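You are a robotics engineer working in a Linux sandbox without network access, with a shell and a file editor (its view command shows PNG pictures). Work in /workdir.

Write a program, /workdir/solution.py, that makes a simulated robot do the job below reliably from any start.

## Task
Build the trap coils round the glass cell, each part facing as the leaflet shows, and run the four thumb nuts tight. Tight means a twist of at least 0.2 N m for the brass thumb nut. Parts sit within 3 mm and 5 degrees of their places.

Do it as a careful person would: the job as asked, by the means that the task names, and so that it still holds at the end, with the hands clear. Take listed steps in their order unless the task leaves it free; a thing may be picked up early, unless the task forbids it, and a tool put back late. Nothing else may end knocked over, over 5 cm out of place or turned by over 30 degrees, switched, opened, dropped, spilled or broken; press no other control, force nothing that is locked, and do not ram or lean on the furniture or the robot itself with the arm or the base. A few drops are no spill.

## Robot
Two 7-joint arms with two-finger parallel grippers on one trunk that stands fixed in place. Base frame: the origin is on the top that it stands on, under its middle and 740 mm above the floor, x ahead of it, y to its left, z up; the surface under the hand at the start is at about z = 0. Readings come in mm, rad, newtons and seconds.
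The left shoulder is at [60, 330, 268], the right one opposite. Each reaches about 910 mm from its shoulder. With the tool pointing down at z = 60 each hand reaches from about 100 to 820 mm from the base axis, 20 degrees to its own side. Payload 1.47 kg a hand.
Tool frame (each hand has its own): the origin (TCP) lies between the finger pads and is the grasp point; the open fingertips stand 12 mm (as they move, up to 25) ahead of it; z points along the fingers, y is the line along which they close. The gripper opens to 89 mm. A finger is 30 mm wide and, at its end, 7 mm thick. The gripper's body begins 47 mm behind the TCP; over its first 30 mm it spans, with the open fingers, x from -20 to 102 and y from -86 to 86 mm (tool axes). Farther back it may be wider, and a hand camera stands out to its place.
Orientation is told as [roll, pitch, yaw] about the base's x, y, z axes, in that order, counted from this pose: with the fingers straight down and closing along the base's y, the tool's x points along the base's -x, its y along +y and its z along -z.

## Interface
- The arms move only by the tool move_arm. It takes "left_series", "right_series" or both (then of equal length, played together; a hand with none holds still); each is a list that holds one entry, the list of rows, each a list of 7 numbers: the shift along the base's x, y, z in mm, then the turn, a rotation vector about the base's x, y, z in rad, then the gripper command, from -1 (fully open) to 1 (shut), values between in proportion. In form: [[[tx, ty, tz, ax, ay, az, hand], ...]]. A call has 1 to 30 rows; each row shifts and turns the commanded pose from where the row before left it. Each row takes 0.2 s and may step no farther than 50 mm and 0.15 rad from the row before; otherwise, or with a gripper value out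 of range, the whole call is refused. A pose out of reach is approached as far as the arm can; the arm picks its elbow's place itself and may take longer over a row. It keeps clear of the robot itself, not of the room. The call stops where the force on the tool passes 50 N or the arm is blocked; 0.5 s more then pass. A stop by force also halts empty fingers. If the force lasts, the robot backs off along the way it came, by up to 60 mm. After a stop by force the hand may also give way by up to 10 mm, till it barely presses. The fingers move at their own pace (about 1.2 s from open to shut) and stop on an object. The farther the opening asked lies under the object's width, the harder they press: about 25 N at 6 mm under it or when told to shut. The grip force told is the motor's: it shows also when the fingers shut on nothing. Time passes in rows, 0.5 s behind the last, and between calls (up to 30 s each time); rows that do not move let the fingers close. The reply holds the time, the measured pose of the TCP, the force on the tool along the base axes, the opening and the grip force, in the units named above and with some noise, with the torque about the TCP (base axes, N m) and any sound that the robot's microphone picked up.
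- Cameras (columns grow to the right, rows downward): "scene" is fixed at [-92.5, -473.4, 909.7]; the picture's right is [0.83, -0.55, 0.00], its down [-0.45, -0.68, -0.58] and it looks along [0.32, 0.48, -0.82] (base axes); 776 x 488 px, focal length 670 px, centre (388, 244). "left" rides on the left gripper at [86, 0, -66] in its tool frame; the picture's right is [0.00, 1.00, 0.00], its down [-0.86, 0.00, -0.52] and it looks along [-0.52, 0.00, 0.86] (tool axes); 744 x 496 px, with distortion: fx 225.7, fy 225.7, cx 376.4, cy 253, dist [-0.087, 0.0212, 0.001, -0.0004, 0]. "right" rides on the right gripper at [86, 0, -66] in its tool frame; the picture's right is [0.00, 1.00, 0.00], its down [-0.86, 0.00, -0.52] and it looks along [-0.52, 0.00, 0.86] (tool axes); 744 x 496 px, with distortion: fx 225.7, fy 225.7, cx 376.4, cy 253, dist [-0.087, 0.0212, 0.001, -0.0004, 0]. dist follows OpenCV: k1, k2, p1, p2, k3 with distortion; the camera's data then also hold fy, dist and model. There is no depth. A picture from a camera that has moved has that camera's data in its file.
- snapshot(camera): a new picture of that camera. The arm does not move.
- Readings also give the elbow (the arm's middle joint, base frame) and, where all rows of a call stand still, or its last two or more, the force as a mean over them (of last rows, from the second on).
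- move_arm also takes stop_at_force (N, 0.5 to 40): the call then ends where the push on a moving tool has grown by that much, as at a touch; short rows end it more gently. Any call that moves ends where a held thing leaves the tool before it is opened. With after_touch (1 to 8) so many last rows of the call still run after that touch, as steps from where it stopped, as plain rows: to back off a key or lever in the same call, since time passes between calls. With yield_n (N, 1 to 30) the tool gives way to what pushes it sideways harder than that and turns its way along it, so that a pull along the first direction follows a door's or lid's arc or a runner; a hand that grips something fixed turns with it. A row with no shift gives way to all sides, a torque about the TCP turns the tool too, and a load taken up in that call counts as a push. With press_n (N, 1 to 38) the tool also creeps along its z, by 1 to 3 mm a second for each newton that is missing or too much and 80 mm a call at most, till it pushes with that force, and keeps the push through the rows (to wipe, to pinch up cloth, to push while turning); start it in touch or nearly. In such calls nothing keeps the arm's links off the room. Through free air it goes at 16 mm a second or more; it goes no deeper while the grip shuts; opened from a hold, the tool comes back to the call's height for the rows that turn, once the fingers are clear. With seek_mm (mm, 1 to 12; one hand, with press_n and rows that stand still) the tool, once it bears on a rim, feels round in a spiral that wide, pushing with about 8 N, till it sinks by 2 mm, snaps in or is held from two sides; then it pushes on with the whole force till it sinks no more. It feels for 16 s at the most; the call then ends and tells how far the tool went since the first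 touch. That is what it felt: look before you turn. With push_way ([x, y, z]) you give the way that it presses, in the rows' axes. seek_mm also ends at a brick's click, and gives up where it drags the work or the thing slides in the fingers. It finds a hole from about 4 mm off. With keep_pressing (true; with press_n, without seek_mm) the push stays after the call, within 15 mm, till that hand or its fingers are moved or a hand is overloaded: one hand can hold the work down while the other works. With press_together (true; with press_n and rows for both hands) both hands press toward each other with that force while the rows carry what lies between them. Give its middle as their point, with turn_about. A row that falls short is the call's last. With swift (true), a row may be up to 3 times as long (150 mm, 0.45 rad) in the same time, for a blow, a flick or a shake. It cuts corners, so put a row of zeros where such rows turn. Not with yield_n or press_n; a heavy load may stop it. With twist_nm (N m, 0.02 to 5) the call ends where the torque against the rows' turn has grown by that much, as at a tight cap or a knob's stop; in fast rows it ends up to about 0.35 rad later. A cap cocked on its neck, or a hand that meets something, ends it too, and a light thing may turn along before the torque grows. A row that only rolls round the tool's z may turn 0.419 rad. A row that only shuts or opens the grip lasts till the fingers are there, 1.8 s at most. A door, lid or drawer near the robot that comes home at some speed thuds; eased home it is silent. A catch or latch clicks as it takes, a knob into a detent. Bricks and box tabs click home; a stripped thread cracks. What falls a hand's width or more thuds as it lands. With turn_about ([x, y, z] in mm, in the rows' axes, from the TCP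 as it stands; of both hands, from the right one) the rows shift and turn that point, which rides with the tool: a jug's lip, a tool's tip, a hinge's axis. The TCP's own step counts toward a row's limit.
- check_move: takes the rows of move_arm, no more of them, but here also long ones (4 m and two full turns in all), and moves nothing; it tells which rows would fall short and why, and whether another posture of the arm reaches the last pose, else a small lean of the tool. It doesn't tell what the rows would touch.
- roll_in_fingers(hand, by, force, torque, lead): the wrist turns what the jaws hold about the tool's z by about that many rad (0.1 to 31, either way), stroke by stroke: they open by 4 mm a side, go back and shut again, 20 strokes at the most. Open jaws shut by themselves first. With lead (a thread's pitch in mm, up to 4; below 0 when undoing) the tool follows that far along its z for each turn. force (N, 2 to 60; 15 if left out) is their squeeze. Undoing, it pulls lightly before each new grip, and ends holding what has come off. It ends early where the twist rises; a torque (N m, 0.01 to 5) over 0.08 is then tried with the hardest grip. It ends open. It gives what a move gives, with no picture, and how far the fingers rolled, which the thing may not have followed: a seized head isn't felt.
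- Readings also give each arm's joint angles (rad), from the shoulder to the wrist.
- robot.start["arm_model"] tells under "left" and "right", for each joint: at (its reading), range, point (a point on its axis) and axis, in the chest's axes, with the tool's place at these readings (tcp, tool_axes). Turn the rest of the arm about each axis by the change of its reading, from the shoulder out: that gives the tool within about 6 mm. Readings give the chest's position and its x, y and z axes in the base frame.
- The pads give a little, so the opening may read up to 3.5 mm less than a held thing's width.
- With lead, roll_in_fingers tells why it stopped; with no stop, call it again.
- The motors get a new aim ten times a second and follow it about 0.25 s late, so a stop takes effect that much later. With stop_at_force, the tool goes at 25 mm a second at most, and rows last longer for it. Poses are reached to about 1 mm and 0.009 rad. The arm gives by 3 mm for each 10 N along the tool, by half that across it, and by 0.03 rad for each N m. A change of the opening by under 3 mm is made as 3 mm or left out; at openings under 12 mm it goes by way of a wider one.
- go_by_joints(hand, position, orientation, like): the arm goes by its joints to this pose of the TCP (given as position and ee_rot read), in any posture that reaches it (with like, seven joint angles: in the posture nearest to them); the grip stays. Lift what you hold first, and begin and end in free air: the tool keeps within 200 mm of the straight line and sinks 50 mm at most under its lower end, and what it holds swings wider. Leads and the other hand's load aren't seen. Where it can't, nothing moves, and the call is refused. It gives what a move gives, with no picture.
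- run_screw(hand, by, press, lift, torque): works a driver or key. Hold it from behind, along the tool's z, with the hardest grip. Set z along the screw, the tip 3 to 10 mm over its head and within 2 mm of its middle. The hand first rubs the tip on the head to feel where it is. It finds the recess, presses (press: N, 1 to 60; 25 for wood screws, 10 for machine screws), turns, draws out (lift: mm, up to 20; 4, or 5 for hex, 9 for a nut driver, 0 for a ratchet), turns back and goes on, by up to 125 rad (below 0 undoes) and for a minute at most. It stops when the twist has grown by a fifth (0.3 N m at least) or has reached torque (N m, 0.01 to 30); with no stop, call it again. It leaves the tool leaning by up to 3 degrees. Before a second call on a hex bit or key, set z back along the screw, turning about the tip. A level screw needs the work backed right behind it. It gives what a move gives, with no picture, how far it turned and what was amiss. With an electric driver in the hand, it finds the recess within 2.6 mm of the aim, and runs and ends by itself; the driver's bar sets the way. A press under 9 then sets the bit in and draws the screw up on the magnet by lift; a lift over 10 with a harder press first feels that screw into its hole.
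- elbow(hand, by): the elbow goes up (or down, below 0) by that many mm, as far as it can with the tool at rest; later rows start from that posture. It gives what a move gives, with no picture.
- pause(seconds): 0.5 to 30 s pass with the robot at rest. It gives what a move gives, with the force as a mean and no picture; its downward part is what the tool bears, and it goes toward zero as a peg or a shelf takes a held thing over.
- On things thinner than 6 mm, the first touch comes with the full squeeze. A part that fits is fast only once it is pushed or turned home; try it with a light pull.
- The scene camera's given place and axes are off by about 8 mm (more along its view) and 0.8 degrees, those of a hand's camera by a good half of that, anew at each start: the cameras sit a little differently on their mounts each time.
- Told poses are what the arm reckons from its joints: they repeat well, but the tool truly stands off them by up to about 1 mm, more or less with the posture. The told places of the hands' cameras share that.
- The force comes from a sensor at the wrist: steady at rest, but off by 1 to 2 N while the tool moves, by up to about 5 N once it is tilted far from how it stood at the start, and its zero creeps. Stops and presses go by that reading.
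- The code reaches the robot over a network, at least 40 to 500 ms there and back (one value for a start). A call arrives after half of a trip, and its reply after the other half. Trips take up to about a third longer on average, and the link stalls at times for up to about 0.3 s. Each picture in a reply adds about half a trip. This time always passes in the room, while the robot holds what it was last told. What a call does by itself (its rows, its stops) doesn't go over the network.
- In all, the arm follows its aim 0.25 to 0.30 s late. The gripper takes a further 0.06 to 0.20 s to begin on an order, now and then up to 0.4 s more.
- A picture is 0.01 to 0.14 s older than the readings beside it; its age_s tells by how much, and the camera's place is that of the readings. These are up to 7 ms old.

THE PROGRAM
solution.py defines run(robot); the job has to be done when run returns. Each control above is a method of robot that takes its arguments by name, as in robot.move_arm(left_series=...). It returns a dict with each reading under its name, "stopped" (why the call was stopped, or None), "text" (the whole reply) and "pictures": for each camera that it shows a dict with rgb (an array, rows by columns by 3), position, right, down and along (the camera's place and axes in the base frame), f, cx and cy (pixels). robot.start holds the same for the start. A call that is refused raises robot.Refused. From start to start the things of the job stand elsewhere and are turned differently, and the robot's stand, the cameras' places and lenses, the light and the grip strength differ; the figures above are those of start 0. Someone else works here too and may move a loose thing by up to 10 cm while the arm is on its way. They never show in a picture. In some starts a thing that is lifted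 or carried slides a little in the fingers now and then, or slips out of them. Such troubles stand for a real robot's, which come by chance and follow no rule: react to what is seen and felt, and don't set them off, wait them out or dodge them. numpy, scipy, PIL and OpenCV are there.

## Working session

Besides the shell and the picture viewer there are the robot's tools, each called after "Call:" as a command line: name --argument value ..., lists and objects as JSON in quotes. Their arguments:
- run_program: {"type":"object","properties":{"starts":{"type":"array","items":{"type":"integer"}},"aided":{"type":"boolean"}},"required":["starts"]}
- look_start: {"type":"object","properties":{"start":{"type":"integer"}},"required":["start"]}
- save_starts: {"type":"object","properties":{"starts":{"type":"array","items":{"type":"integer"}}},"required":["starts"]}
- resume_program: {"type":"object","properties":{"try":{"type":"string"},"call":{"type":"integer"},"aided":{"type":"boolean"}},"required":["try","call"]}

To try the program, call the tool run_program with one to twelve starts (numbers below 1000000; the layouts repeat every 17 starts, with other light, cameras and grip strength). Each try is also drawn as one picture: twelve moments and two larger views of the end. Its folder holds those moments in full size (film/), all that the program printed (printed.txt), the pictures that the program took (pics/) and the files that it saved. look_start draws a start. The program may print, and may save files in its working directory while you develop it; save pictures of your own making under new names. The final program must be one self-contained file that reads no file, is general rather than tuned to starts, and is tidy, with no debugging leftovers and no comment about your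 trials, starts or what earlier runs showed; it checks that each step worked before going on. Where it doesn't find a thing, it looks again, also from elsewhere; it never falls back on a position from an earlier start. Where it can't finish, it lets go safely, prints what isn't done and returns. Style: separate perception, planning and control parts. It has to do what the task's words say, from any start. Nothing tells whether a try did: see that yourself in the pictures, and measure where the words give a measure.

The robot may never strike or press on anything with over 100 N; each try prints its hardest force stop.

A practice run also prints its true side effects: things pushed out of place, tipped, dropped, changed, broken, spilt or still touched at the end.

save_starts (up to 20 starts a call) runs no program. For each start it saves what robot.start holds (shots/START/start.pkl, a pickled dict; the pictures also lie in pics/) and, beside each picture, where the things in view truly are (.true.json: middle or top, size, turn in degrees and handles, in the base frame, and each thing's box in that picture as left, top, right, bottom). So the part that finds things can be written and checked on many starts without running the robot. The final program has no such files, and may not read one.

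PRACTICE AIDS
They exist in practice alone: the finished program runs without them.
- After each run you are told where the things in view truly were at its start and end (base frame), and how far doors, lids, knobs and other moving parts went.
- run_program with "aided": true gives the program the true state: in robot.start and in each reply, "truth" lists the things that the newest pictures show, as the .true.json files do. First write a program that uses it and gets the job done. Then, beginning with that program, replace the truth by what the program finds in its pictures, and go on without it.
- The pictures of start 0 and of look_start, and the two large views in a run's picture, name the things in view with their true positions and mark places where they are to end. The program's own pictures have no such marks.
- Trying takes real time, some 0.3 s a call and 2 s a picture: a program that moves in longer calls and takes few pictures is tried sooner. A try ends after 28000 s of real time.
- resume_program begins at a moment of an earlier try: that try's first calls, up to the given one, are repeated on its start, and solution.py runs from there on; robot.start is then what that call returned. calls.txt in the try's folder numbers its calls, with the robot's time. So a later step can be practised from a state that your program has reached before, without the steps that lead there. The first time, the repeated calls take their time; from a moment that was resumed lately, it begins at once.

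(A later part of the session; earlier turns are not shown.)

```bash
cd /workdir; cat dev/p1.py; cat dev/dbg.py dev/quick.py dev/drop.py dev/lv.py
```

```text
"""Builds the trap coils round the glass cell and runs the four thumb nuts tight.

The file has four parts: the shapes of the things and of the hand, perception (finding and
measuring things in the hand cameras' pictures), planning (grasps, clearance and routes) and
control (moving the arms and doing the job step by step). Lengths are mm, angles rad.
"""
import heapq
import math
import re
from collections import namedtuple
from contextlib import suppress
from functools import lru_cache, reduce
from itertools import product
from operator import itemgetter

import cv2
import numpy as np
from scipy import ndimage
from scipy.spatial.transform import Rotation

# =============================================================================================
# Shapes
# =============================================================================================

UP = np.array([0.0, 0.0, 1.0])
TURN = 2 * math.pi


def spin(vector):
    return Rotation.from_rotvec(vector).as_matrix()


def spin_of(matrix):
    return Rotation.from_matrix(matrix).as_rotvec()


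def about_z(angle):
    return spin([0.0, 0.0, angle])


def unit(vectors):
    return vectors / (np.linalg.norm(vectors, axis=-1, keepdims=True) + 1e-12)


def wrap(angle):
    return (angle + math.pi) % TURN - math.pi


def flat_distance(a, b):
    return math.hypot(a[0] - b[0], a[1] - b[1])


class Pose:
    """A rigid placement: the axes R (as columns) and the origin t."""

    def __init__(self, t=(0.0, 0.0, 0.0), R=None):
        self.t = np.array(t, float)
        self.R = np.eye(3) if R is None else np.array(R, float)

    def __matmul__(self, other):
        return Pose(self.apply(other.t), self.R @ other.R)

    def inverse(self):
        return Pose(-self.t @ self.R, self.R.T)

    def apply(self, points):
        return np.asarray(points, float) @ self.R.T + self.t

    def local(self, points):
        return (np.asarray(points, float) - self.t) @ self.R

    def shifted(self, by):
        return Pose(self.t + by, self.R)

    def turned(self, vector, pivot):
        turn = spin(vector)
        return Pose(pivot + turn @ (self.t - pivot), turn @ self.R)

    @property
    def axis(self):
        return self.R[:, 2]

    @property
    def yaw(self):
        return math.atan2(self.R[1, 0], self.R[0, 0])

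    @property
    def tilt(self):
        return math.acos(np.clip(self.R[2, 2], -1.0, 1.0))


def spaced(low, high, step):
    return np.linspace(low, high, max(2, math.ceil((high - low) / step) + 1))


def slab_span(start, ways, half):
    """Where along each ray it enters and leaves the slab from -half to half."""
    ways = np.where(np.abs(ways) < 1e-9, 1e-9, ways)
    first, second = (-half - start) / ways, (half - start) / ways
    return np.minimum(first, second), np.maximum(first, second)


class Box:
    """A block between two corners. Only exact shapes are used for measuring."""

    def __init__(self, low, high, colour=None, exact=True, frame=Pose()):
        low, high = np.array(low, float), np.array(high, float)
        self.pose, self.half = frame @ Pose((low + high) / 2), (high - low) / 2
        self.colour, self.exact = colour, exact
        self.size = float(np.linalg.norm(self.half))

    def outline(self, eye, step):
        """Points on the outline as seen from eye, its direction there, and a way outward."""
        found = [np.zeros((0, 9))]
        for axis in range(3):
            a, b = (axis + 1) % 3, (axis + 2) % 3
            count = int(np.clip(2 * self.half[axis] / step, 2, 40))
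            for side_a, side_b in ((1, 1), (1, -1), (-1, 1), (-1, -1)):
                if (eye[a] * side_a > self.half[a]) != (eye[b] * side_b > self.half[b]):
                    edge = np.zeros((count, 9))
                    edge[:, axis] = ((np.arange(count) + 0.5) * 2 / count - 1) * self.half[axis]
                    edge[:, a], edge[:, b] = side_a * self.half[a], side_b * self.half[b]
                    edge[:, 3 + axis], edge[:, 6 + a], edge[:, 6 + b] = 1, side_a, side_b
                    found.append(edge)
        return np.hsplit(np.vstack(found), 3)

    def entry(self, eye, ways):
        """The multiple of each way at which its ray from eye meets the shape, or infinity."""
        enter, leave = slab_span(eye, ways, self.half)
        enter, leave = enter.max(axis=1), leave.min(axis=1)
        return np.where((enter < leave) & (leave > 0), enter, np.inf)

    def surface(self, step):
        grid = np.stack(np.meshgrid(*[spaced(-h, h, step) for h in self.half]), -1).reshape(-1, 3)
        return grid[(np.abs(grid) > self.half - 1e-6).any(axis=1)]


class Tube:
    """An upright cylinder, with or without a bore. It answers the same questions as Box."""

    def __init__(self, x, y, radius, low, high, colour=None, bore=0.0, exact=True):
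        self.pose, self.half = Pose((x, y, (low + high) / 2)), (high - low) / 2
        self.radius, self.bore, self.colour, self.exact = radius, bore, colour, exact
        self.size = math.hypot(radius, self.half)

    def outline(self, eye, step):
        found = [np.zeros((0, 9))]
        for radius, outward in ((self.radius, 1), (self.bore, -1))[:2 if self.bore else 1]:
            angles = np.linspace(0, TURN, int(np.clip(TURN * radius / step, 10, 100)), False)
            radial = np.stack([np.cos(angles), np.sin(angles), 0 * angles], 1)
            along = np.cross(UP, radial)
            wall_seen = (radial @ eye - radius) * outward > 0
            for end in (1, -1):
                rim = np.hstack([radius * radial + end * self.half * UP, along,
                                 outward * radial + end * UP])
                found.append(rim[wall_seen != (eye[2] * end > self.half)])
        away = math.hypot(eye[0], eye[1])
        if self.radius < min(away, 3 * self.half):
            count = int(np.clip(2 * self.half / step, 2, 30))
            heights = ((np.arange(count) + 0.5) * 2 / count - 1) * self.half
            for side in (1, -1):
                angle = math.atan2(eye[1], eye[0]) + side * math.acos(self.radius / away)
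                radial = np.array([math.cos(angle), math.sin(angle), 0.0])
                wall = np.tile([*self.radius * radial, *UP, *radial], (count, 1))
                wall[:, 2] = heights
                found.append(wall)
        return np.hsplit(np.vstack(found), 3)

    def entry(self, eye, ways):
        enter, leave = slab_span(eye[2], ways[:, 2], self.half)
        rate = ways[:, 0] ** 2 + ways[:, 1] ** 2 + 1e-12
        nearest = -(ways[:, :2] @ eye[:2]) / rate
        miss = eye[:2] @ eye[:2] - nearest ** 2 * rate
        within = np.sqrt(np.maximum(self.radius ** 2 - miss, 0) / rate)
        enter, leave = np.maximum(enter, nearest - within), np.minimum(leave, nearest + within)
        hit = (enter < leave) & (leave > 0)
        if self.bore:
            hollow = np.sqrt(np.maximum(self.bore ** 2 - miss, 0) / rate)
            in_bore = np.abs(enter - nearest) < hollow
            enter = np.where(in_bore, nearest + hollow, enter)
            hit &= enter < leave
        return np.where(hit, enter, np.inf)

    def surface(self, step):
        found = []
        for radius in spaced(self.bore, self.radius, step):
            angles = np.linspace(0, TURN, max(8, math.ceil(TURN * radius / step)), False)
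            wall = radius in (self.bore, self.radius)
            for z in spaced(-self.half, self.half, step if wall else np.inf):
                found.append(np.stack([radius * np.cos(angles), radius * np.sin(angles),
                                       z + 0 * angles], 1))
        return np.vstack(found)


class Kind:
    """What a thing is made of. Its frame lies in its underside when it stands upright."""

    def __init__(self, name, shapes, height, grain=3.0):
        self.name, self.shapes, self.height = name, shapes, height
        self.points = np.vstack([s.pose.apply(s.surface(grain)) for s in shapes])
        self.middle = height / 2 * UP
        self.size = float(np.linalg.norm(self.points - self.middle, axis=1).max())


class Thing:
    def __init__(self, kind, pose):
        self.kind, self.pose = kind, pose

    @property
    def middle(self):
        return self.pose.apply(self.kind.middle)

    @property
    def points(self):
        return self.pose.apply(self.kind.points)

    @property
    def top(self):
        return self.points[:, 2].max()


RODS = [(40.0, -40.0), (-40.0, 40.0), (-40.0, -40.0), (40.0, 40.0)]
ROD_TOP = 113.4
BASE_TOP = 21.0
BOARD_TOP = 8.0
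NUT_RESTING, NUT_TIGHT = 110.5, 105.0


def ring_shapes(colour, radius, height, ears):
    shapes = [Tube(0, 0, radius, 0, height, colour, bore=18.0)]
    for x, y in RODS:
        shapes.append(Tube(x, y, 9.25, *ears, colour, bore=4.15))
        shapes.append(Tube(0.8 * x, 0.8 * y, 8.5, *ears, colour, exact=False))
    return shapes


def coil_kind(colour, ears):
    connector = Box((43, -11, 3), (58, 11, 16), "white", exact=False)
    return Kind(f"{colour} coil", ring_shapes(colour, 44.0, 19.0, ears) + [connector], 19.0)


BARBS = [Box((-62, y - 3, 1.5), (-42, y + 3, 6.5), "barb", exact=False) for y in (-12, 12)]
PLATE = Kind("copper plate", ring_shapes("copper", 43.6, 8.0, (0, 8)) + BARBS, 8.0)
RED_COIL = coil_kind("red", (0, 4.5))
BLUE_COIL = coil_kind("blue", (14.2, 18.8))
RINGS = (PLATE, RED_COIL, BLUE_COIL)
CELL = Kind("glass cell", [Tube(0, 5.5, 10.6, 34.6, 43.8, "green"),
                           Box((-14.5, -23.2, 0), (14.5, 23.2, 29.4), "steel"),
                           Box((-10.9, -94.3, 4.2), (10.9, -27.3, 25.9), "glass")], 44.0)
SPACER = Kind("spacer", [Tube(0, 0, 7.85, 0.2, 57.8, "black")], 58.0, 2.0)
NUT = Kind("thumb nut", [Tube(0, 0, 12.9, 5.4, 14.7, "brass"), Tube(0, 0, 7.6, 0.2, 5.4, "brass"),
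                         Tube(0, 0, 3.0, 14.7, 14.9, "hole"), Tube(0, 0, 3.0, 0, 0.2, "hole")],
           15.0, 2.0)
ROUND = (SPACER, NUT)
PARTS = (*RINGS, CELL, *ROUND)
STAND = Kind("stand", [Tube(x, y, 2.9, BASE_TOP, ROD_TOP, "rod") for x, y in RODS]
             + [Box((-18.8, 47, BASE_TOP), (18.8, 101.5, 54), "black"),
                Box((-71.5, -65.5, 0), (71.5, 107.5, BASE_TOP), exact=False)], ROD_TOP, 4.0)
BOARD = Kind("peg board", [Box((-52, -105, BOARD_TOP - 0.5), (52, 105, BOARD_TOP), "white")]
             + [Tube(25, y, 2.0, BOARD_TOP, 24, "peg", exact=False) for y in (-78, -26, 26, 78)],
             24.0, 4.0)
LEAFLET = Kind("leaflet", [
    Box((-1, -210, 0), (0, 210, 297), "paper", frame=Pose(R=spin([0, 0.47, 0]))),
    Box((0, -210, 0), (1, 210, 270), exact=False, frame=Pose((193, 0, 0), spin([0, -0.22, 0])))],
    265.0, 4.0)
ROBOT_BODY = Kind("robot", [Tube(0, 0, 50, 0, 500, exact=False)]
                  + [Tube(60, y, radius, 0, top, exact=False)
                     for y in (330, -330) for radius, top in ((46, 330), (63, 10))], 500.0, 4.0)

DOWNWARD = np.diag([-1.0, 1.0, -1.0])
FULL_OPENING = 88.8


def fingertip(opening):
    """How far the fingertips stand ahead of the TCP at this opening."""
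    return math.sqrt(55.0 ** 2 - (opening / 2 - 8.9) ** 2) - 30.04


def finger_boxes(opening):
    """The two fingers with their linkage, in the tool frame."""
    tip, inner = fingertip(opening), opening / 2
    knuckle = np.interp(opening, (27, 53, 89), (62, 73, 86))
    boxes = []
    for side in (1, -1):
        for wide, near, far, back, front in ((15, inner, inner + 7, tip - 11, tip),
                                             (15, inner, inner + 12.5, tip - 45, tip - 11),
                                             (15, inner, inner + 30, tip - 65, tip - 40),
                                             (18, inner, knuckle, -85, tip - 55)):
            near, far = sorted((side * near, side * far))
            boxes.append(Box((-wide, near, back), (wide, far, front)))
    return boxes


PALM_BOXES = [Box((-24, -53, -85), (24, 53, -47)), Box((-38, -53, -160), (38, 53, -80))]
CAMERA_BOXES = [Box((70, -16, -88), (104, 16, -53)), Box((20, -20, -160), (104, 20, -85))]
WRIST_TUBE = Tube(0, 0, 48, -290, -160)



# ---- debug hooks (development only)
import pickle, time, functools, sys, os, resource
np.set_printoptions(precision=2, suppress=True, linewidth=200)
_LOG = open('log.txt', 'w'); _ST = {'clock': 0.0, 'n': 0, 'calls': 0, 'truth': None}
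def _say(*a): print(f"{_ST['clock']:7.1f} c{_ST['calls']}", *a, file=_LOG, flush=True)
def _wrap(cls, name, after=None, before=None):
    f = getattr(cls, name) if cls else globals()[name]
    @functools.wraps(f)
    def g(*a, **k):
        b = before(*a, **k) if before else None
        r = f(*a, **k)
        if after: after(r, b, *a, **k)
        return r
    setattr(cls, name, g) if cls else globals().__setitem__(name, g)
_print = print
def print(*a, **k):
    if 'file' not in k: _say('PRINT', *a); a = (f"{_ST['clock']:.0f}",) + a
    _print(*a, **k)
class _Robot:
    def __init__(s, r): s.r = r; s.start = r.start; s.Refused = r.Refused
    def __getattr__(s, n):
        def call(**k):
            try: rep = getattr(s.r, n)(**k)
            except s.r.Refused as e: _say('REFUSED', n, e); raise
            _ST['calls'] += 1; _ST['clock'] = rep.get('clock', _ST['clock']); _ST['rep'] = rep
            if n == 'snapshot': _ST['pic'] = rep['pictures'][k['camera']]; _ST['truth'] = rep.get('truth')
            if n == 'check_move' and any('fall' in x for x in rep): _say('CHECK', [v[:150] for x, v in rep.items() if 'fall' in x])
            if n != 'snapshot' and n != 'check_move':
                odd = {x: v for x, v in rep.items() if ('reach' in x or not x.startswith(('left', 'right', 'chest', 'stopped'))) and x not in ('arm_model', 'truth', 'clock', 'text', 'pictures', 'taken', 'fingers rolled', 'strokes') and not (x.startswith('touch') and 'stop_at_force' in k)}
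                st = rep.get('stopped')
                odd = {x: v for x, v in odd.items() if 'stops so far' not in x}
                if odd or (st and not ('stop_at_force' in k and ('touch' in st or 'as much as was asked' in st)) and 'torque asked' not in st): _say('  ODD', n, st, odd)
            return rep
        return call
def _state(h): return f"{h.name[0]} p{h.tool.t} F{h.force} w{h.opening} tw{h.twist:.2f}" + (' STOP' if h.stopped else '')
def _look(v, b, h):
    p = dict(_ST['pic']); p['rgb'] = cv2.imencode('.png', p['rgb'])[1]; v.index = _ST['n']; _ST['n'] += 1
    os.makedirs('views', exist_ok=True)
    sc = _ST['b'].scene
    pickle.dump(dict(pic=p, name=h.name, tool=(h.tool.t, h.tool.R), opening=h.opening, corr=(h.camera.correction.t, h.camera.correction.R), shift=h.camera.shift,
                     load=h.load and (h.load.kind.name, h.load.pose.t, h.load.pose.R), loose=[(t.kind.name, t.pose.t, t.pose.R) for t in sc.loose],
                     mounted=[(t.kind.name, t.pose.t, t.pose.R) for t in sc.mounted], truth=_ST['truth'], clock=_ST['clock']), open(f'views/{v.index}.pkl', 'wb'))
    _say(f'  view {v.index}', _state(h))
_wrap(Hand, 'look', _look)
_wrap(Hand, 'lower', lambda r, b, h, z, **k: _say(f'  lower {z:.1f}', _state(h)))
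_wrap(Hand, 'grip', lambda r, b, h, w: _say(f'  grip {w}', _state(h)))
_wrap(Hand, 'roll', lambda r, b, h, *a: _say('  roll', r, _state(h), 'tilt', round(math.pi - h.tool.tilt, 3)))
_wrap(Hand, 'settle', lambda r, b, h, goal, keys, *a: _say('  settle', _ST['calls'] - b, f"miss {np.hypot(*(goal.apply(keys) - h.tool.apply(keys)).T[:2]).max():.2f}", _state(h)), lambda *a: _ST['calls'])
def _refit(r, b, thing, views, others, tight, loose, axes=None):
    ax = thing.pose.R if axes is None else axes
    _say(f'  refit {sys._getframe(2).f_code.co_name} {thing.kind.name} q{r[1]:.2f} d{(r[0].pose.t - thing.pose.t) @ ax} r{spin_of(r[0].pose.R @ thing.pose.R.T) @ ax * 1000}')
_wrap(None, 'refit', _refit)
def _review(r, b, sc, view, target):
    _say('  review', ' | '.join(f"{'*' if t is target else ''}{t.kind.name} {'LOST' if t not in sc.loose else (t.middle - m)[:2]} q{match(t, [view], sc.things)[0]:.2f}" for t, m in b if flat_distance(m, target.middle) < 160))
_wrap(Scene, 'review', _review, lambda sc, *a: [(t, t.middle) for t in sc.loose if t.kind in JAWS])
def _search(r, b, sc, views, *a):
    _say('SEARCH', [v.index for v in views], 'MISSING', [k.name for k in STOCK if sc.missing(k)], ' | '.join(f"{t.kind.name} {t.middle.round()} t{math.degrees(t.pose.tilt):.0f}" for t in sc.loose if t not in b))
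_wrap(Scene, 'search', _search, lambda sc, *a: list(sc.loose))
_wrap(Workplace, 'gauge', lambda r, b, w, h, *a: _say('GAUGE', h.name, h.camera.correction.t, spin_of(h.camera.correction.R) * 1000, 'shift', h.camera.shift, 'offset', h.offset, 'stand', w.scene.stand.pose.t, math.degrees(w.scene.stand.pose.yaw)))
_wrap(Builder, 'choose', lambda m, b, *a: _say('MOVE', m.thing.kind.name, m.thing.middle, 'arm', m.arm.side, 'seat' if m.rest is None else f'relay {m.rest.t} t{math.degrees(m.rest.tilt):.0f}', f'from t{math.degrees(m.thing.pose.tilt):.0f} w{m.hold.jaws.width} roll{m.pick.R[2, 1]:.2f}', 'lean', round(180 - math.degrees(m.pick.tilt)), round(180 - math.degrees(m.put.tilt)), f'twist {m.arm.polar(m.pick)[5]:.1f} {m.arm.polar(m.put)[5]:.1f} D{m.arm.stretch(m.pick):.0f}'))
_wrap(Builder, 'present', lambda put, b, s, h, step, p: _say(f'INSERT {step.kind.name} seated {put.t} entry {put.t[2] + step.entry - step.seat.t[2]:.1f}'))
_wrap(Builder, 'try_at', lambda r, b, s, h, entry: _say(f'  TRY {sys._getframe(2).f_code.co_name} {entry.t} sunk {r:.2f}'))
_wrap(Builder, 'slide', lambda r, b, s, h, z: _say(f'  SLIDE {r} {h.tool.t[2] - z:.2f}'))
_wrap(Builder, 'nestle', lambda r, b, s, h, z: _say(f'  NESTLE {r} {h.tool.t[2] - z:.2f} moved {((h.tool.t - b) @ s.scene.stand.pose.R)}'), lambda s, h, z: h.tool.t)
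_wrap(Hand, 'bear_down', lambda r, b, h, z: _say(f'  bear {r:.2f}', _state(h)))
_wrap(Builder, 'run_down', lambda r, b, *a: _say('RUNDOWN', sys._getframe(2).f_code.co_name, r))
_wrap(Builder, '__init__', lambda r, b, s, robot: _ST.update(b=s))
import fcntl, ctypes, gc
def _lock(*a, **k):
    f = open('/tmp/heavy.lock' + str(os.getpid() % 2), 'w'); fcntl.flock(f, fcntl.LOCK_EX); return f
def _unlock(r, f, *a, **k):
    gc.collect()
    try: ctypes.CDLL(None).malloc_trim(0)
    except Exception: pass
    f.close()
_wrap(Scene, 'search', _unlock, _lock); _wrap(None, 'rough_rings', _unlock, _lock)
_run = run
def run(robot):
    cv2.setNumThreads(1)
    _run(_Robot(robot))
    _say('END cpu', round(time.process_time()), 'rss', resource.getrusage(resource.RUSAGE_SELF).ru_maxrss // 1024)

# ---- development only: leave out the slow screwing
Builder.run_down = lambda self, hand, foot, grip: (38.0, True)
Builder.tighten = lambda self, nut: True

# ---- development only: lets carried parts fall, to exercise the recovery
_rng = np.random.default_rng(); _DROP = {'rows': None, 'n': 0}
_close_on = Builder.close_on
def _close(self, hand, thing, pick):
    _close_on(self, hand, thing, pick)
    p = DROP_CHANCE.get(thing.kind.name, 0.25) * (0.3 if self.scene.losses(thing) or _DROP.get('last') == len(self.scene.mounted) else 1)
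    _DROP['rows'] = int(_rng.integers(4, 30)) if _rng.random() < p else None
    if _DROP['rows']: _DROP['last'] = len(self.scene.mounted)
Builder.close_on = _close
DROP_CHANCE = {'glass cell': 0.3, 'red coil': 0.4, 'blue coil': 0.4}
_getattr = _Robot.__getattr__
def _dropping(s, n):
    call = _getattr(s, n)
    if n != 'move_arm': return call
    def move(**k):
        key = next(x for x in k if x.endswith('series')); rows = k[key][0]; hand = next(h for h in _ST['b'].hands if key.startswith(h.name))
        if _DROP['rows'] is None or hand.load is None or 'stop_at_force' in k:
            if 'stop_at_force' in k and hand.load is not None: _DROP['rows'] = None
            return call(**k)
        if len(rows) < _DROP['rows']:
            _DROP['rows'] -= len(rows); return call(**k)
        rows = rows[:_DROP['rows']]; _DROP['rows'] = None
        call(**{key: [rows]}); call(**{key: [[[0] * 6 + [1 - 2 * (hand.jaws.opening + 6) / FULL_OPENING]]]})
        rep = dict(call(**{key: [[[0] * 6 + [1]]]})); rep['stopped'] = 'dropped on purpose'
        _say('DROPPED', hand.load.kind.name, rep[hand.name + '_position'], 'S', _ST['b'].scene.stand.pose.local(rep[hand.name + '_position']))
        return rep
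    return move
_Robot.__getattr__ = _dropping
import sys,time,pickle,glob,re,os
sys.path.insert(0,"/workdir/dev")
exec(''.join(open(f'/workdir/dev/p{i}.py').read() for i in (1,2,3,4)))
from cam import save,tile
np.set_printoptions(precision=2,suppress=True,linewidth=170)
K={k.name:k for k in (*STOCK,ROBOT_BODY)}
NAME={'coil stand':(STAND,(0,-21,-57)),'copper cooling plate':(PLATE,(6.2,0,-4)),'red coil':(RED_COIL,(-4.2,0,-9.5)),'blue coil':(BLUE_COIL,(-4.2,0,-9.5)),'glass vacuum cell':(CELL,(0,35.5,-22)),'black spacer':(SPACER,(0,0,-29)),'brass thumb nut':(NUT,(0,0,-7.5)),'peg board':(BOARD,(0,0,-12))}
def truths(T):
    out=[]
    for t in T or []:
        if t['name'] in NAME:
            k,o=NAME[t['name']]; R=about_z(math.radians(t['yaw'])); th=Thing(k,Pose(np.array(t['centre'])+R@o,R)); th.tilt=t['tilt']; th.raw=t; out.append(th)
    return out
def folder(s): return s if isinstance(s,str) else sorted(glob.glob(f'/workdir/runs/*_start{s}'))[-1]
def nviews(s): return len(glob.glob(folder(s)+'/views/*.pkl'))
def raw(s,i): return pickle.load(open(f'{folder(s)}/views/{i}.pkl','rb'))
_cams={}
def cams(s):
    if s not in _cams:
        c={}
        for i in range(nviews(s)-1,-1,-1):
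            d=raw(s,i)
            if d['name'] not in c:
                c[d['name']]=k=Camera(); k.correction=Pose(*d['corr']); k.shift=d['shift']
            if len(c)==2: break
        _cams[s]=c
    return _cams[s]
def lv(s,i):
    d=raw(s,i); p=dict(d['pic']); p['rgb']=cv2.imdecode(p['rgb'],1)
    v=View(p,cams(s)[d['name']],Pose(*d['tool']),d['opening']); v.raw=p['rgb']; v.index=i; v.name=d['name']; v.clock=d.get('clock')
    mk=lambda x: Thing(K[x[0]],Pose(x[1],x[2]))
    v.loose=[mk(x) for x in d['loose']]; v.mounted=[mk(x) for x in d['mounted']]; v.load=d['load'] and mk(d['load']); v.truth=truths(d.get('truth'))
    v.carried=v.load and Thing(v.load.kind,v.tool@v.load.pose)
    return v
def overlay(v,things,centre,half=60,k=4,others=(),gain=1.0,gamma=1.0):
    u=v.project(centre); im=cv2.warpAffine((255*np.clip(v.raw/255*gain,0,1)**gamma).astype(np.uint8),np.array([[k,0,k*(half-u[0])],[0,k,k*(half-u[1])]]),(int(2*half*k),int(2*half*k)),flags=cv2.INTER_CUBIC)
    for t in things:
        P,_,_=outline(t,v,others,False)
        for p in v.project(P): cv2.circle(im,(int(round(k*(p[0]-u[0]+half))),int(round(k*(p[1]-u[1]+half)))),1,(0,255,0),-1)
    return im
def show(ims,n): save('/workdir/pics/t.png',tile(ims,n))
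def of(things,kind,near=None):
    c=[t for t in things if t.kind is kind]
    return None if not c else c[0] if near is None else min(c,key=lambda t:np.linalg.norm(t.middle-near))
```

```bash
cd /workdir; cat dev/p2.py
```

```text
# =============================================================================================
# Perception: pictures, outlines and fits
# =============================================================================================

def ramp(values, zero, one):
    return np.clip((values - zero) / (one - zero), 0.0, 1.0)


# How much a tone looks like each surface. A tone is log(red / green), log(green / blue) and
# log brightness, all taken against the grey of the table in the same picture.
LIKENESS = {
    "red": lambda u, v, b: ramp(u - np.abs(v), 0.15, 0.5),
    "blue": lambda u, v, b: ramp(np.minimum(-u, -v), 0.12, 0.3),
    "green": lambda u, v, b: ramp(np.minimum(-u, v), 0.05, 0.25),
    "copper": lambda u, v, b: ramp(np.minimum(2 * u, v), 0.08, 0.26) * ramp(u - v, 0.5, 0.25),
    "brass": lambda u, v, b: ramp(v - 0.8 * np.abs(u), 0.06, 0.24) * ramp(u, -0.25, -0.1),
    "rod": lambda u, v, b: ramp(u + v, 0.05, 0.4),
    "barb": lambda u, v, b: ramp(u + v - 0.5 * np.minimum(b, 0), 0.0, 0.6),
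    "glass": lambda u, v, b: ramp(-u, 0.02, 0.12) * ramp(np.abs(v), 0.35, 0.2),
    "black": lambda u, v, b: ramp(b, 0.2, -1.2) * ramp(np.hypot(u, v), 0.45, 0.2),
    "hole": lambda u, v, b: ramp(b, 0.6, -1.8),
    "peg": lambda u, v, b: ramp(b, 0.7, -0.3),
    "white": lambda u, v, b: ramp(b, -0.1, 0.4) * ramp(np.hypot(u, v), 0.3, 0.18),
    "paper": lambda u, v, b: ramp(b, -0.5, 0.5),
    "table": lambda u, v, b: ramp(np.hypot(u, v), 0.25, 0.15) * ramp(b, -1.0, -0.6),
}

Edges = namedtuple("Edges", "points slopes misses strength contrast colours")


class Camera:
    """A hand camera.

    Its correction is the pose that it truly has within the told one; its shift brings what its
    arm reckons into line with what the other arm does.
    """

    def __init__(self):
        self.correction = Pose()
        self.shift = np.zeros(3)


class View:
    """One picture of a hand camera, taken with the tool at this pose and opening."""

    def __init__(self, picture, camera, tool, opening):
        axes = np.stack([picture[key] for key in ("right", "down", "along")], 1)
        self.told = Pose(picture["position"], Rotation.from_matrix(axes).as_matrix())
        self.camera, self.tool = camera, tool
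        self.focal = np.array([picture["f"], picture.get("fy", picture["f"])], float)
        self.centre = np.array([picture["cx"], picture["cy"]], float)
        self.distortion = [float(k) for k in picture.get("dist", [0.0] * 5)]
        self.image = cv2.GaussianBlur(np.asarray(picture["rgb"], np.float32), (0, 0), 0.6)
        self.free = self._free_of_hand(tool, opening)
        self.grey = self._table_grey()

    @property
    def pose(self):
        return (self.told @ self.camera.correction).shifted(self.camera.shift)

    def _pixels(self, points):
        depth = np.maximum(points[..., 2], 1e-3)
        x, y = np.clip(points[..., 0] / depth, -3, 3), np.clip(points[..., 1] / depth, -3, 3)
        k1, k2, p1, p2, k3 = self.distortion
        r2 = x * x + y * y
        scale = 1 + r2 * (k1 + r2 * (k2 + r2 * k3))
        u = x * scale + 2 * p1 * x * y + p2 * (r2 + 2 * x * x)
        v = y * scale + p1 * (r2 + 2 * y * y) + 2 * p2 * x * y
        return np.stack([u, v], -1) * self.focal + self.centre

    def project(self, points):
        return self._pixels(self.pose.local(points))

    def _free_of_hand(self, tool, opening):
        free = np.zeros(self.image.shape[:2], np.uint8)
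        free[4:-4, 4:-4] = 1
        for box in finger_boxes(opening) + PALM_BOXES[:1]:
            pixels = self.project((tool @ box.pose).apply(box.surface(15.0)))
            cv2.fillConvexPoly(free, cv2.convexHull(pixels.astype(np.int32)), 0)
        return cv2.erode(free, np.ones((5, 5), np.uint8))

    def _table_grey(self):
        x, y = np.meshgrid(np.arange(100, 500, 10.0), np.arange(-520, 520, 10.0))
        pixels = self.project(np.stack([x, y, 0 * x], -1))
        colours = self.sample(pixels)[self.shows(pixels)]
        return np.median(colours if len(colours) > 100 else self.image[self.free > 0], axis=0)

    def shows(self, pixels):
        column = np.clip(pixels[..., 0], 0, self.free.shape[1] - 1).astype(int)
        row = np.clip(pixels[..., 1], 0, self.free.shape[0] - 1).astype(int)
        return self.free[row, column] > 0

    def sample(self, pixels, mode=cv2.INTER_LINEAR):
        return cv2.remap(self.image, pixels.astype(np.float32), None, mode,
                         borderMode=cv2.BORDER_REPLICATE)

    def tones(self, colours):
        logs = np.log((np.maximum(colours, 0) + 8) / (self.grey + 8))
        red, green, blue = logs[..., 0], logs[..., 1], logs[..., 2]
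        return red - green, green - blue, (red + green + blue) / 3


def first_met(things, eye, points):
    """At what multiple of the way to each point its ray first meets a thing, and the colour there."""
    entries, colours = np.full(len(points), np.inf), np.full(len(points), None)
    for thing in things:
        for shape in thing.kind.shapes:
            pose = thing.pose @ shape.pose
            entry = shape.entry(pose.local(eye), (points - eye) @ pose.R)
            colours[entry < entries] = shape.colour
            entries = np.minimum(entries, entry)
    return entries, colours


def hidden_by(things, eye, points):
    """Which of the points lie behind one of the things."""
    target = points.mean(axis=0)
    spread, way = np.linalg.norm(points - target, axis=1).max(), target - eye

    def in_the_way(thing):
        share = np.clip((thing.middle - eye) @ way / (way @ way), 0, 1)
        return np.linalg.norm(eye + share * way - thing.middle) < thing.kind.size + spread

    return first_met(filter(in_the_way, things), eye, points)[0] < 0.995


def outline(thing, view, others, cues):
    """The visible outline of a thing: points, the outward normal there, and the colours.

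    It is that of the exact shapes, or with cues that of the shapes that are only cues.
    """
    shapes = thing.kind.shapes
    eye = thing.pose.local(view.pose.t)
    step = 2.5 * np.linalg.norm(eye - thing.kind.middle) / view.focal[0]
    points, normals, colours = [], [], []
    for shape in shapes:
        if shape.colour and shape.exact != cues:
            spots, along, outward = shape.outline(shape.pose.local(eye), step)
            across = unit(np.cross(spots - shape.pose.local(eye), along))
            across *= np.sign(np.sum(across * outward, axis=1, keepdims=True))
            points.append(shape.pose.apply(spots))
            normals.append(across @ shape.pose.R.T)
            colours += [shape.colour] * len(spots)
    points, normals, colours = np.vstack(points), np.vstack(normals), np.array(colours)
    keep = view.shows(view.project(thing.pose.apply(points)))
    ways = points + 0.3 * normals - eye
    for shape in shapes:
        entry = shape.entry(shape.pose.local(eye), ways @ shape.pose.R)
        keep &= np.where(colours == shape.colour, np.isinf(entry), entry > 0.995)
    points, normals = thing.pose.apply(points[keep]), normals[keep] @ thing.pose.R.T
    others = [other for other in others if other is not thing]
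    seen = ~hidden_by(others, view.pose.t, points) if len(points) else np.zeros(0, bool)
    return points[seen], normals[seen], colours[keep][seen]


def trace(thing, view, others, reach, cues=False):
    """Looks for the picture's edge within about reach pixels of each point of the outline.

    misses tell how far outward it lies, slopes how the outline moves with the point (pixels
    per mm), and contrast how much more the inside looks like the thing than the outside.
    """
    points, normals, colours = outline(thing, view, others, cues)
    if not len(points):
        return Edges(points, points, *[np.zeros(0)] * 3, colours)
    pixels = view.project(points)
    jacobian = np.stack([view.project(points + 0.1 * axis) - pixels for axis in np.eye(3)], 2) * 10
    along = np.einsum("nij,nj->ni", jacobian, np.cross(points - view.pose.t, normals))
    across = unit(along[:, ::-1] * [1, -1])
    across *= np.sign(np.einsum("ni,nij,nj->n", across, jacobian, normals))[:, None]
    slopes = np.einsum("ni,nij->nj", across, jacobian)

    stride = 0.25 if reach < 2 else 0.5
    near, far = round(0.5 / stride), round(1.5 / stride)
    offsets = stride * np.arange(-round(2.5 * reach / stride) - far,
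                                 round(2.5 * reach / stride) + far + 1)
    profiles = view.sample(pixels[:, None] + offsets[:, None] * across[:, None], cv2.INTER_CUBIC)
    likeness = np.zeros(profiles.shape[:2])
    for colour in set(colours) & set(LIKENESS):
        likeness[colours == colour] = LIKENESS[colour](*view.tones(profiles[colours == colour]))
    contrast = likeness[:, :-2 * far] - likeness[:, 2 * far:]
    profiles, offsets = profiles[:, far - near:near - far], offsets[far:-far]
    steepness = np.linalg.norm(profiles[:, 2 * near:] - profiles[:, :-2 * near], axis=2)
    before, middle, after = steepness[:, :-2], steepness[:, 1:-1], steepness[:, 2:]
    merit = middle * ((middle >= before) & (middle > after))
    merit *= np.maximum(contrast[:, 1:-1] + 0.15, 0.03) * np.exp(-0.5 * (offsets[1:-1] / reach) ** 2)
    best = np.arange(len(points)), merit.argmax(axis=1)
    bend = np.minimum(before[best] - 2 * middle[best] + after[best], -1e-6)
    misses = offsets[1:-1][best[1]] + stride * np.clip((before - after)[best] / bend / 2, -1, 1)
    strength = ramp(middle[best], 3, 10) * (merit[best] > 0)
    return Edges(points, slopes, misses, strength, contrast[:, len(offsets) // 2], colours)


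def robust_step(rows, misses, weights, spread, so_far, reach):
    """The step that best explains the misses, where all steps together stay within spread."""
    rows = rows * spread
    prior = np.divide(so_far, spread, out=np.zeros(len(spread)), where=spread > 0)
    step = np.zeros(len(spread))
    for scale in (1.5, 0.8, 0.5, 0.4):
        trust = weights / (1 + ((misses - rows @ step) / (scale * reach)) ** 2)
        step = np.linalg.solve(rows.T @ (rows * trust[:, None]) + np.eye(len(spread)),
                               rows.T @ (trust * misses) - prior)
    return step * spread


def motion_rows(edges, pivot, axes):
    """How the outline moves with a shift along these axes and a turn about them at pivot."""
    return np.hstack([edges.slopes @ axes, np.cross(edges.points - pivot, edges.slopes) @ axes])


# How far a fit may move a thing: shifts along x, y and z, then turns about them.
ON_LEVEL = (20, 20, 0, 0, 0, 0.3)
ANY_WAY = (20, 20, 20, 0.3, 0.3, 0.3)


def fit(thing, views, others, spread, reaches=(4, 2.5, 1.5, 1, 1), axes=np.eye(3)):
    """Moves the thing until its outline lies on the edges in the pictures."""
    spread, so_far = np.array(spread, float), np.zeros(6)
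    for reach in reaches:
        traces = [trace(thing, view, others, reach) for view in views]
        rows = np.vstack([motion_rows(edges, thing.middle, axes) for edges in traces])
        step = robust_step(rows, np.concatenate([edges.misses for edges in traces]),
                           np.concatenate([edges.strength for edges in traces]),
                           spread, so_far, reach)
        thing.pose = thing.pose.turned(axes @ step[3:], thing.middle).shifted(axes @ step[:3])
        so_far += step


def match(thing, views, others):
    """The share of the thing's visible outline that the pictures bear out, and its length."""
    marks = []
    for view in views:
        edges = trace(thing, view, others, 1.5)
        coloured = np.where(edges.colours == "steel", 1.0, 0.4 + ramp(edges.contrast, 0, 0.35) * 0.6)
        marks.append(edges.strength * coloured * np.exp(-0.5 * (edges.misses / 0.7) ** 2))
    marks = np.concatenate(marks)
    return float(marks.sum()) / (len(marks) + 5), len(marks)


def refit(thing, views, others, tight, loose, axes=np.eye(3)):
    """The thing fitted within the tight spread, unless the loose one is clearly better."""
    others = [other for other in others if other is not thing]
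    near, far = Thing(thing.kind, thing.pose), Thing(thing.kind, thing.pose)
    fit(near, views, others, tight, (2.5, 1.5, 1, 1), axes)
    fit(far, views, others, loose, (10, 7, 4, 2.5, 1.5, 1, 1), axes)
    near_match, far_match = match(near, views, others)[0], match(far, views, others)[0]
    return (far, far_match) if far_match > near_match + 0.12 else (near, near_match)


def nearest_views(point, views, count):
    """The views that show this point from nearest."""
    showing = [view for view in views if view.shows(view.project(point))]
    return sorted(showing, key=lambda view: np.linalg.norm(view.pose.t - point))[:count]


def calibrate(camera, views, things, others, reaches):
    """Finds how the camera sits on its mount, along with the places of the things."""
    spread = np.array([5, 5, 5, 0.012, 0.012, 0.012] + [*ON_LEVEL] * len(things), float)
    so_far = np.zeros(len(spread))
    so_far[:6] = [*camera.correction.t, *spin_of(camera.correction.R)]
    for reach in reaches:
        rows, traces = [], []
        for index, thing in enumerate(things, 1):
            for view in nearest_views(thing.middle, views, len(views)):
                edges = trace(thing, view, others, reach)
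                block = np.zeros((len(edges.points), len(spread)))
                block[:, :6] = -motion_rows(edges, view.pose.t, view.pose.R)
                block[:, 6 * index:6 * index + 6] = motion_rows(edges, thing.middle, np.eye(3))
                rows.append(block)
                traces.append(edges)
        if not traces:
            return
        step = robust_step(np.vstack(rows), np.concatenate([edges.misses for edges in traces]),
                           np.concatenate([edges.strength for edges in traces]),
                           spread, so_far, reach)
        so_far += step
        camera.correction = camera.correction @ Pose(step[:3], spin(step[3:6]))
        for thing, move in zip(things, step[6:].reshape(-1, 6)):
            thing.pose = thing.pose.turned(move[3:], thing.middle).shifted(move[:3])


def reading_offset(views):
    """How far the tool stands, level, off its reading, where the camera's told place is right."""
    rows = np.vstack([np.hstack([view.tool.R, np.eye(3)[:, :2]]) for view in views])
    gaps = np.concatenate([view.told.t - view.tool.t for view in views])
    return np.append(np.linalg.lstsq(rows, gaps, rcond=None)[0][3:], 0.0)
run 019: first 12-start aided run of the fixed pipeline (failures list, tighten pass, confirm)
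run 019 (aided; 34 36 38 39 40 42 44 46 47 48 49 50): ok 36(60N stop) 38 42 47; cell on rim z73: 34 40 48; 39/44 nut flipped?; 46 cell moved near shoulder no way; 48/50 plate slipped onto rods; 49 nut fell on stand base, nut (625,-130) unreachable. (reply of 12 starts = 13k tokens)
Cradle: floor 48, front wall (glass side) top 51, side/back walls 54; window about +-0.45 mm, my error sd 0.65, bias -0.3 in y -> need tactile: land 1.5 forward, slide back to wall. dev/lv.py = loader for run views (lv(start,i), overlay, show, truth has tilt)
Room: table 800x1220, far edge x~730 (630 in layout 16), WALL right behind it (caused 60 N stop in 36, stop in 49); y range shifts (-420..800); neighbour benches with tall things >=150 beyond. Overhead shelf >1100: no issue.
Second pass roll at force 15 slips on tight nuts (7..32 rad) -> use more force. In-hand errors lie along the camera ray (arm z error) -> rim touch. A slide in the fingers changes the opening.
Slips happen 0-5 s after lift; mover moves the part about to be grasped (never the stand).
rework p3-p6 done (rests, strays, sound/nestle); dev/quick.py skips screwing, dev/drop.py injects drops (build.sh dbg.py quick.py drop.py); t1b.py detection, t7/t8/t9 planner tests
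```

```bash
cd /workdir; grep -E "MOVE|PRINT|SEARCH|ODD|CHECK|INSERT|SLIDE|NESTLE" runs/020_start46/log.txt | cut -c1-200 | sed -n 2,200p
```

```text
  117.1 c65 MOVE copper plate [403.76 427.1    4.  ] arm 1 seat from t0 w30.5 roll0.00 lean 0 0 twist 1.8 3.7 D308
  140.8 c77 INSERT copper plate seated [361.17 154.24  46.77] entry 139.2
  151.5 c82   SLIDE True 0.43
  156.2 c88 MOVE red coil [240.22 -76.18   9.5 ] arm 1 seat from t0 w30.7 roll0.00 lean 0 0 twist 2.7 3.7 D380
  178.1 c101 INSERT red coil seated [361.18 154.48  55.73] entry 140.1
  188.1 c106   SLIDE True 0.37
  192.8 c112 MOVE glass cell [191.21 436.02  22.  ] arm 1 seat from t0 w30.0 roll0.00 lean 15 15 twist 4.0 2.5 D129
  218.1 c124 INSERT glass cell seated [365.57  47.89  85.25] entry 91.1
  239.4 c140   NESTLE True -0.43 moved [ 0.05  1.3  -3.1 ]
  243.7 c146 MOVE spacer [376.2  -37.45  28.8 ] arm 1 seat from t0 w15.2 roll0.00 lean 0 0 twist 3.2 3.2 D411
  267.2 c164 INSERT spacer seated [320.91 165.54  96.51] entry 176.4
  285.3 c177   SLIDE True 0.08
  310.3 c193 MOVE spacer [ 345.63 -328.43   28.8 ] arm -1 seat from t0 w15.2 roll0.00 lean 0 0 twist 3.1 2.6 D214
  329.6 c206 INSERT spacer seated [404.03  89.49  96.2 ] entry 176.1
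  346.0 c217   SLIDE True -0.11
  350.6 c223 MOVE spacer [ 460.26 -356.47   28.8 ] arm -1 seat from t0 w15.2 roll0.00 lean 0 0 twist 3.2 3.0 D328
  370.8 c235 INSERT spacer seated [400.68 169.65  96.9 ] entry 176.8
  391.2 c250   SLIDE True 0.09
  395.5 c256 MOVE spacer [ 218.23 -301.94   28.8 ] arm -1 seat from t0 w15.2 roll0.00 lean 15 15 twist 3.2 2.3 D164
  418.4 c269 INSERT spacer seated [328.13  86.06  95.59] entry 175.5
  439.2 c285   SLIDE True -0.21
  448.9 c292 MOVE blue coil [183.25  53.18   9.5 ] arm 1 seat from t0 w30.7 roll0.00 lean 0 0 twist 2.9 5.3 D220
  472.6 c304 INSERT blue coil seated [387.59 123.5  104.03] entry 125.2
  540.9 c374 INSERT blue coil seated [387.84 123.21 103.99] entry 125.2
  717.1 c552 INSERT blue coil seated [387.53 123.35 104.07] entry 125.3
  887.3 c721 PRINT Blue coil: it doesn't go on.
  905.4 c731 MOVE blue coil [390.06 329.07   9.5 ] arm 1 seat from t0 w30.7 roll0.00 lean 0 0 twist 1.6 3.6 D281
  928.3 c744 INSERT blue coil seated [362.18 154.35 104.74] entry 125.9
  939.0 c752   SLIDE True 0.26
  943.2 c758 MOVE copper plate [157.41 188.27   4.  ] arm 1 seat from t0 w30.5 roll0.00 lean 0 0 twist 4.2 2.2 D119
  965.9 c770 INSERT copper plate seated [333.88 125.82 125.87] entry 142.3
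  978.9 c780   SLIDE True -0.57
  987.5 c787 MOVE thumb nut [ 310.09 -380.97    7.5 ] arm -1 seat from t0 w25.2 roll0.00 lean 0 0 twist 3.1 3.1 D179
 1010.9 c802 INSERT thumb nut seated [320.17 166.39 139.5 ] entry 142.4
 1033.5 c823   SLIDE True 0.42
 1037.1 c829 MOVE thumb nut [ 344.24 -174.26   15.5 ] arm -1 seat from t0 w25.2 roll0.00 lean 0 0 twist 2.9 3.1 D249
 1056.4 c841 INSERT thumb nut seated [403.84  89.86 138.9 ] entry 141.8
 1074.9 c858   SLIDE True -0.22
 1078.9 c864 MOVE thumb nut [ 562.82 -217.82    7.5 ] arm -1 seat from t0 w25.2 roll0.00 lean 0 0 twist 1.4 3.3 D439
 1101.8 c876 INSERT thumb nut seated [401.75 172.48 138.2 ] entry 141.1
 1186.5 c960 INSERT thumb nut seated [401.97 173.28 138.2 ] entry 141.1
 1266.1 c1036   SLIDE True -2.23
 1284.9 c1050 PRINT Thumb nut: it is not on its seat.
 1307.5 c1061 SEARCH [68, 69, 70] MISSING ['thumb nut'] 
 1322.0 c1070 SEARCH [71, 72, 73] MISSING ['thumb nut'] 
 1388.2 c1108 SEARCH [74, 75, 76, 77, 78, 79, 80, 81, 82, 83, 84, 85] MISSING [] thumb nut [720. 418.  12.] t60
 1404.3 c1110 MOVE thumb nut [ 293.78 -162.84   10.61] arm 1 relay [255. -90.   0.] t0 from t43 w25.2 roll0.00 lean 43 0 twist 2.5 3.2 D337
 1439.5 c1128 MOVE thumb nut [254.82 -89.77   7.5 ] arm 1 seat from t0 w25.2 roll0.00 lean 0 0 twist 3.2 3.0 D387
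 1456.7 c1140 INSERT thumb nut seated [414.04 165.74 139.45] entry 142.4
 1523.8 c1207 INSERT thumb nut seated [412.67 166.17 138.66] entry 141.6
 1662.2 c1344 PRINT Thumb nut: it has shifted in the fingers.
 1679.2 c1353 MOVE thumb nut [420.35 285.2    7.5 ] arm 1 seat from t0 w25.2 roll-0.00 lean 0 0 twist 3.3 3.3 D287
 1703.2 c1370 INSERT thumb nut seated [414.12 165.93 139.9 ] entry 142.8
 1772.3 c1440 INSERT thumb nut seated [413.19 165.89 139.95] entry 142.8
 1838.6 c1507 INSERT thumb nut seated [413.23 165.93 139.95] entry 142.8
 1843.2 c1510 PRINT Thumb nut: it doesn't go on.
 1858.6 c1520 MOVE thumb nut [330.26 284.96   7.5 ] arm 1 seat from t0 w25.2 roll-0.00 lean 0 0 twist 2.8 3.3 D198
 1873.2 c1529   ODD move_arm stopped in row 7 (left hand): the held thing left the tool; the commanded pose is now the measured one {}
 1873.2 c1529 PRINT Thumb nut: it slipped out of the fingers.
 1889.2 c1539 SEARCH [99, 100, 101] MISSING [] thumb nut [278. 238.   8.] t178
 1889.2 c1540 MOVE thumb nut [278.1  238.17   7.61] arm 1 relay [337.5 360.   12.9] t90 from t178 w25.2 roll-0.01 lean 62 30 twist 1.1 3.1 D167
 1921.8 c1551   ODD move_arm stopped in row 1 (left hand): the held thing left the tool; the commanded pose is now the measured one {'heard': 'thud'}
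 1921.8 c1551 PRINT Thumb nut: it slipped out of the fingers.
 1938.1 c1561 SEARCH [103, 104, 105] MISSING [] thumb nut [298. 311.   8.] t177
 1938.1 c1562 MOVE thumb nut [298.12 310.71   7.77] arm 1 relay [337.5 315.   12.9] t90 from t177 w25.2 roll-0.01 lean 62 30 twist 1.1 3.2 D177
 1993.9 c1585 MOVE thumb nut [330.34 314.9   12.9 ] arm -1 relay [334.43 312.44   5.03] t43 from t90 w25.2 roll0.00 lean 0 47 twist 5.1 4.9 D619
 2043.0 c1607 MOVE thumb nut [329.59 316.16  10.52] arm 1 relay [330. 390.  -0.] t0 from t43 w25.2 roll0.00 lean 13 30 twist 2.5 3.0 D139
 2074.8 c1625 MOVE thumb nut [329.43 389.76   7.5 ] arm 1 seat from t0 w25.2 roll0.00 lean 0 0 twist 3.2 3.3 D200
 2096.0 c1640 INSERT thumb nut seated [413.26 166.27 138.6 ] entry 141.5
 2108.3 c1652 INSERT thumb nut seated [413.63 165.95 138.6 ] entry 141.5
 2117.6 c1661 INSERT thumb nut seated [413.67 166.19 138.59] entry 141.5
 2122.2 c1664 PRINT Thumb nut: it doesn't go on.
 2137.7 c1674 MOVE thumb nut [464.79 329.81   7.5 ] arm 1 seat from t0 w25.2 roll0.00 lean 0 1 twist 3.7 3.3 D329
 2151.5 c1683   ODD move_arm stopped in row 5 (left hand): the held thing left the tool; the commanded pose is now the measured one {}
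 2151.5 c1683 PRINT Thumb nut: it slipped out of the fingers.
 2168.2 c1693 SEARCH [118, 119, 120] MISSING [] thumb nut [465. 329.   8.] t0
 2168.2 c1694 MOVE thumb nut [465.21 329.3    7.5 ] arm 1 seat from t0 w25.2 roll0.00 lean 0 1 twist 3.7 3.3 D329
 2190.1 c1707 INSERT thumb nut seated [413.61 166.2  138.97] entry 141.9
 2199.3 c1716 INSERT thumb nut seated [414.81 165.51 138.82] entry 141.7
 2207.6 c1724 INSERT thumb nut seated [412.77 166.86 138.54] entry 141.4
 2212.2 c1727 PRINT Thumb nut: it doesn't go on.
 2228.1 c1737 MOVE thumb nut [330.25 284.35   7.5 ] arm 1 seat from t0 w25.2 roll0.00 lean 0 5 twist 3.8 3.6 D198
 2247.0 c1750 INSERT thumb nut seated [411.44 165.99 137.14] entry 140.0
 2255.6 c1758 INSERT thumb nut seated [418.61 165.54 133.8 ] entry 136.7
 2282.5 c1784 INSERT thumb nut seated [378.11 176.63 125.39] entry 128.3
 2293.4 c1792   SLIDE True -3.54
 2313.1 c1806 PRINT Thumb nut: it is not on its seat.
 2325.6 c1816 SEARCH [134, 135, 136] MISSING [] thumb nut [404.  89. 119.] t3
 2325.6 c1817 MOVE thumb nut [404.14  89.48 119.07] arm 1 seat from t3 w25.2 roll0.00 lean 3 27 twist 2.9 3.5 D378
 2342.3 c1827   ODD move_arm stopped in row 1 (left hand): the held thing left the tool; the commanded pose is now the measured one {}
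 2342.3 c1827 PRINT Thumb nut: it slipped out of the fingers.
 2342.3 c1827 PRINT Not finished, since all attempts with a thumb nut failed. Not done: mounting a thumb nut, mounting a thumb nut, making sure that 4 of the nuts are tight.
```

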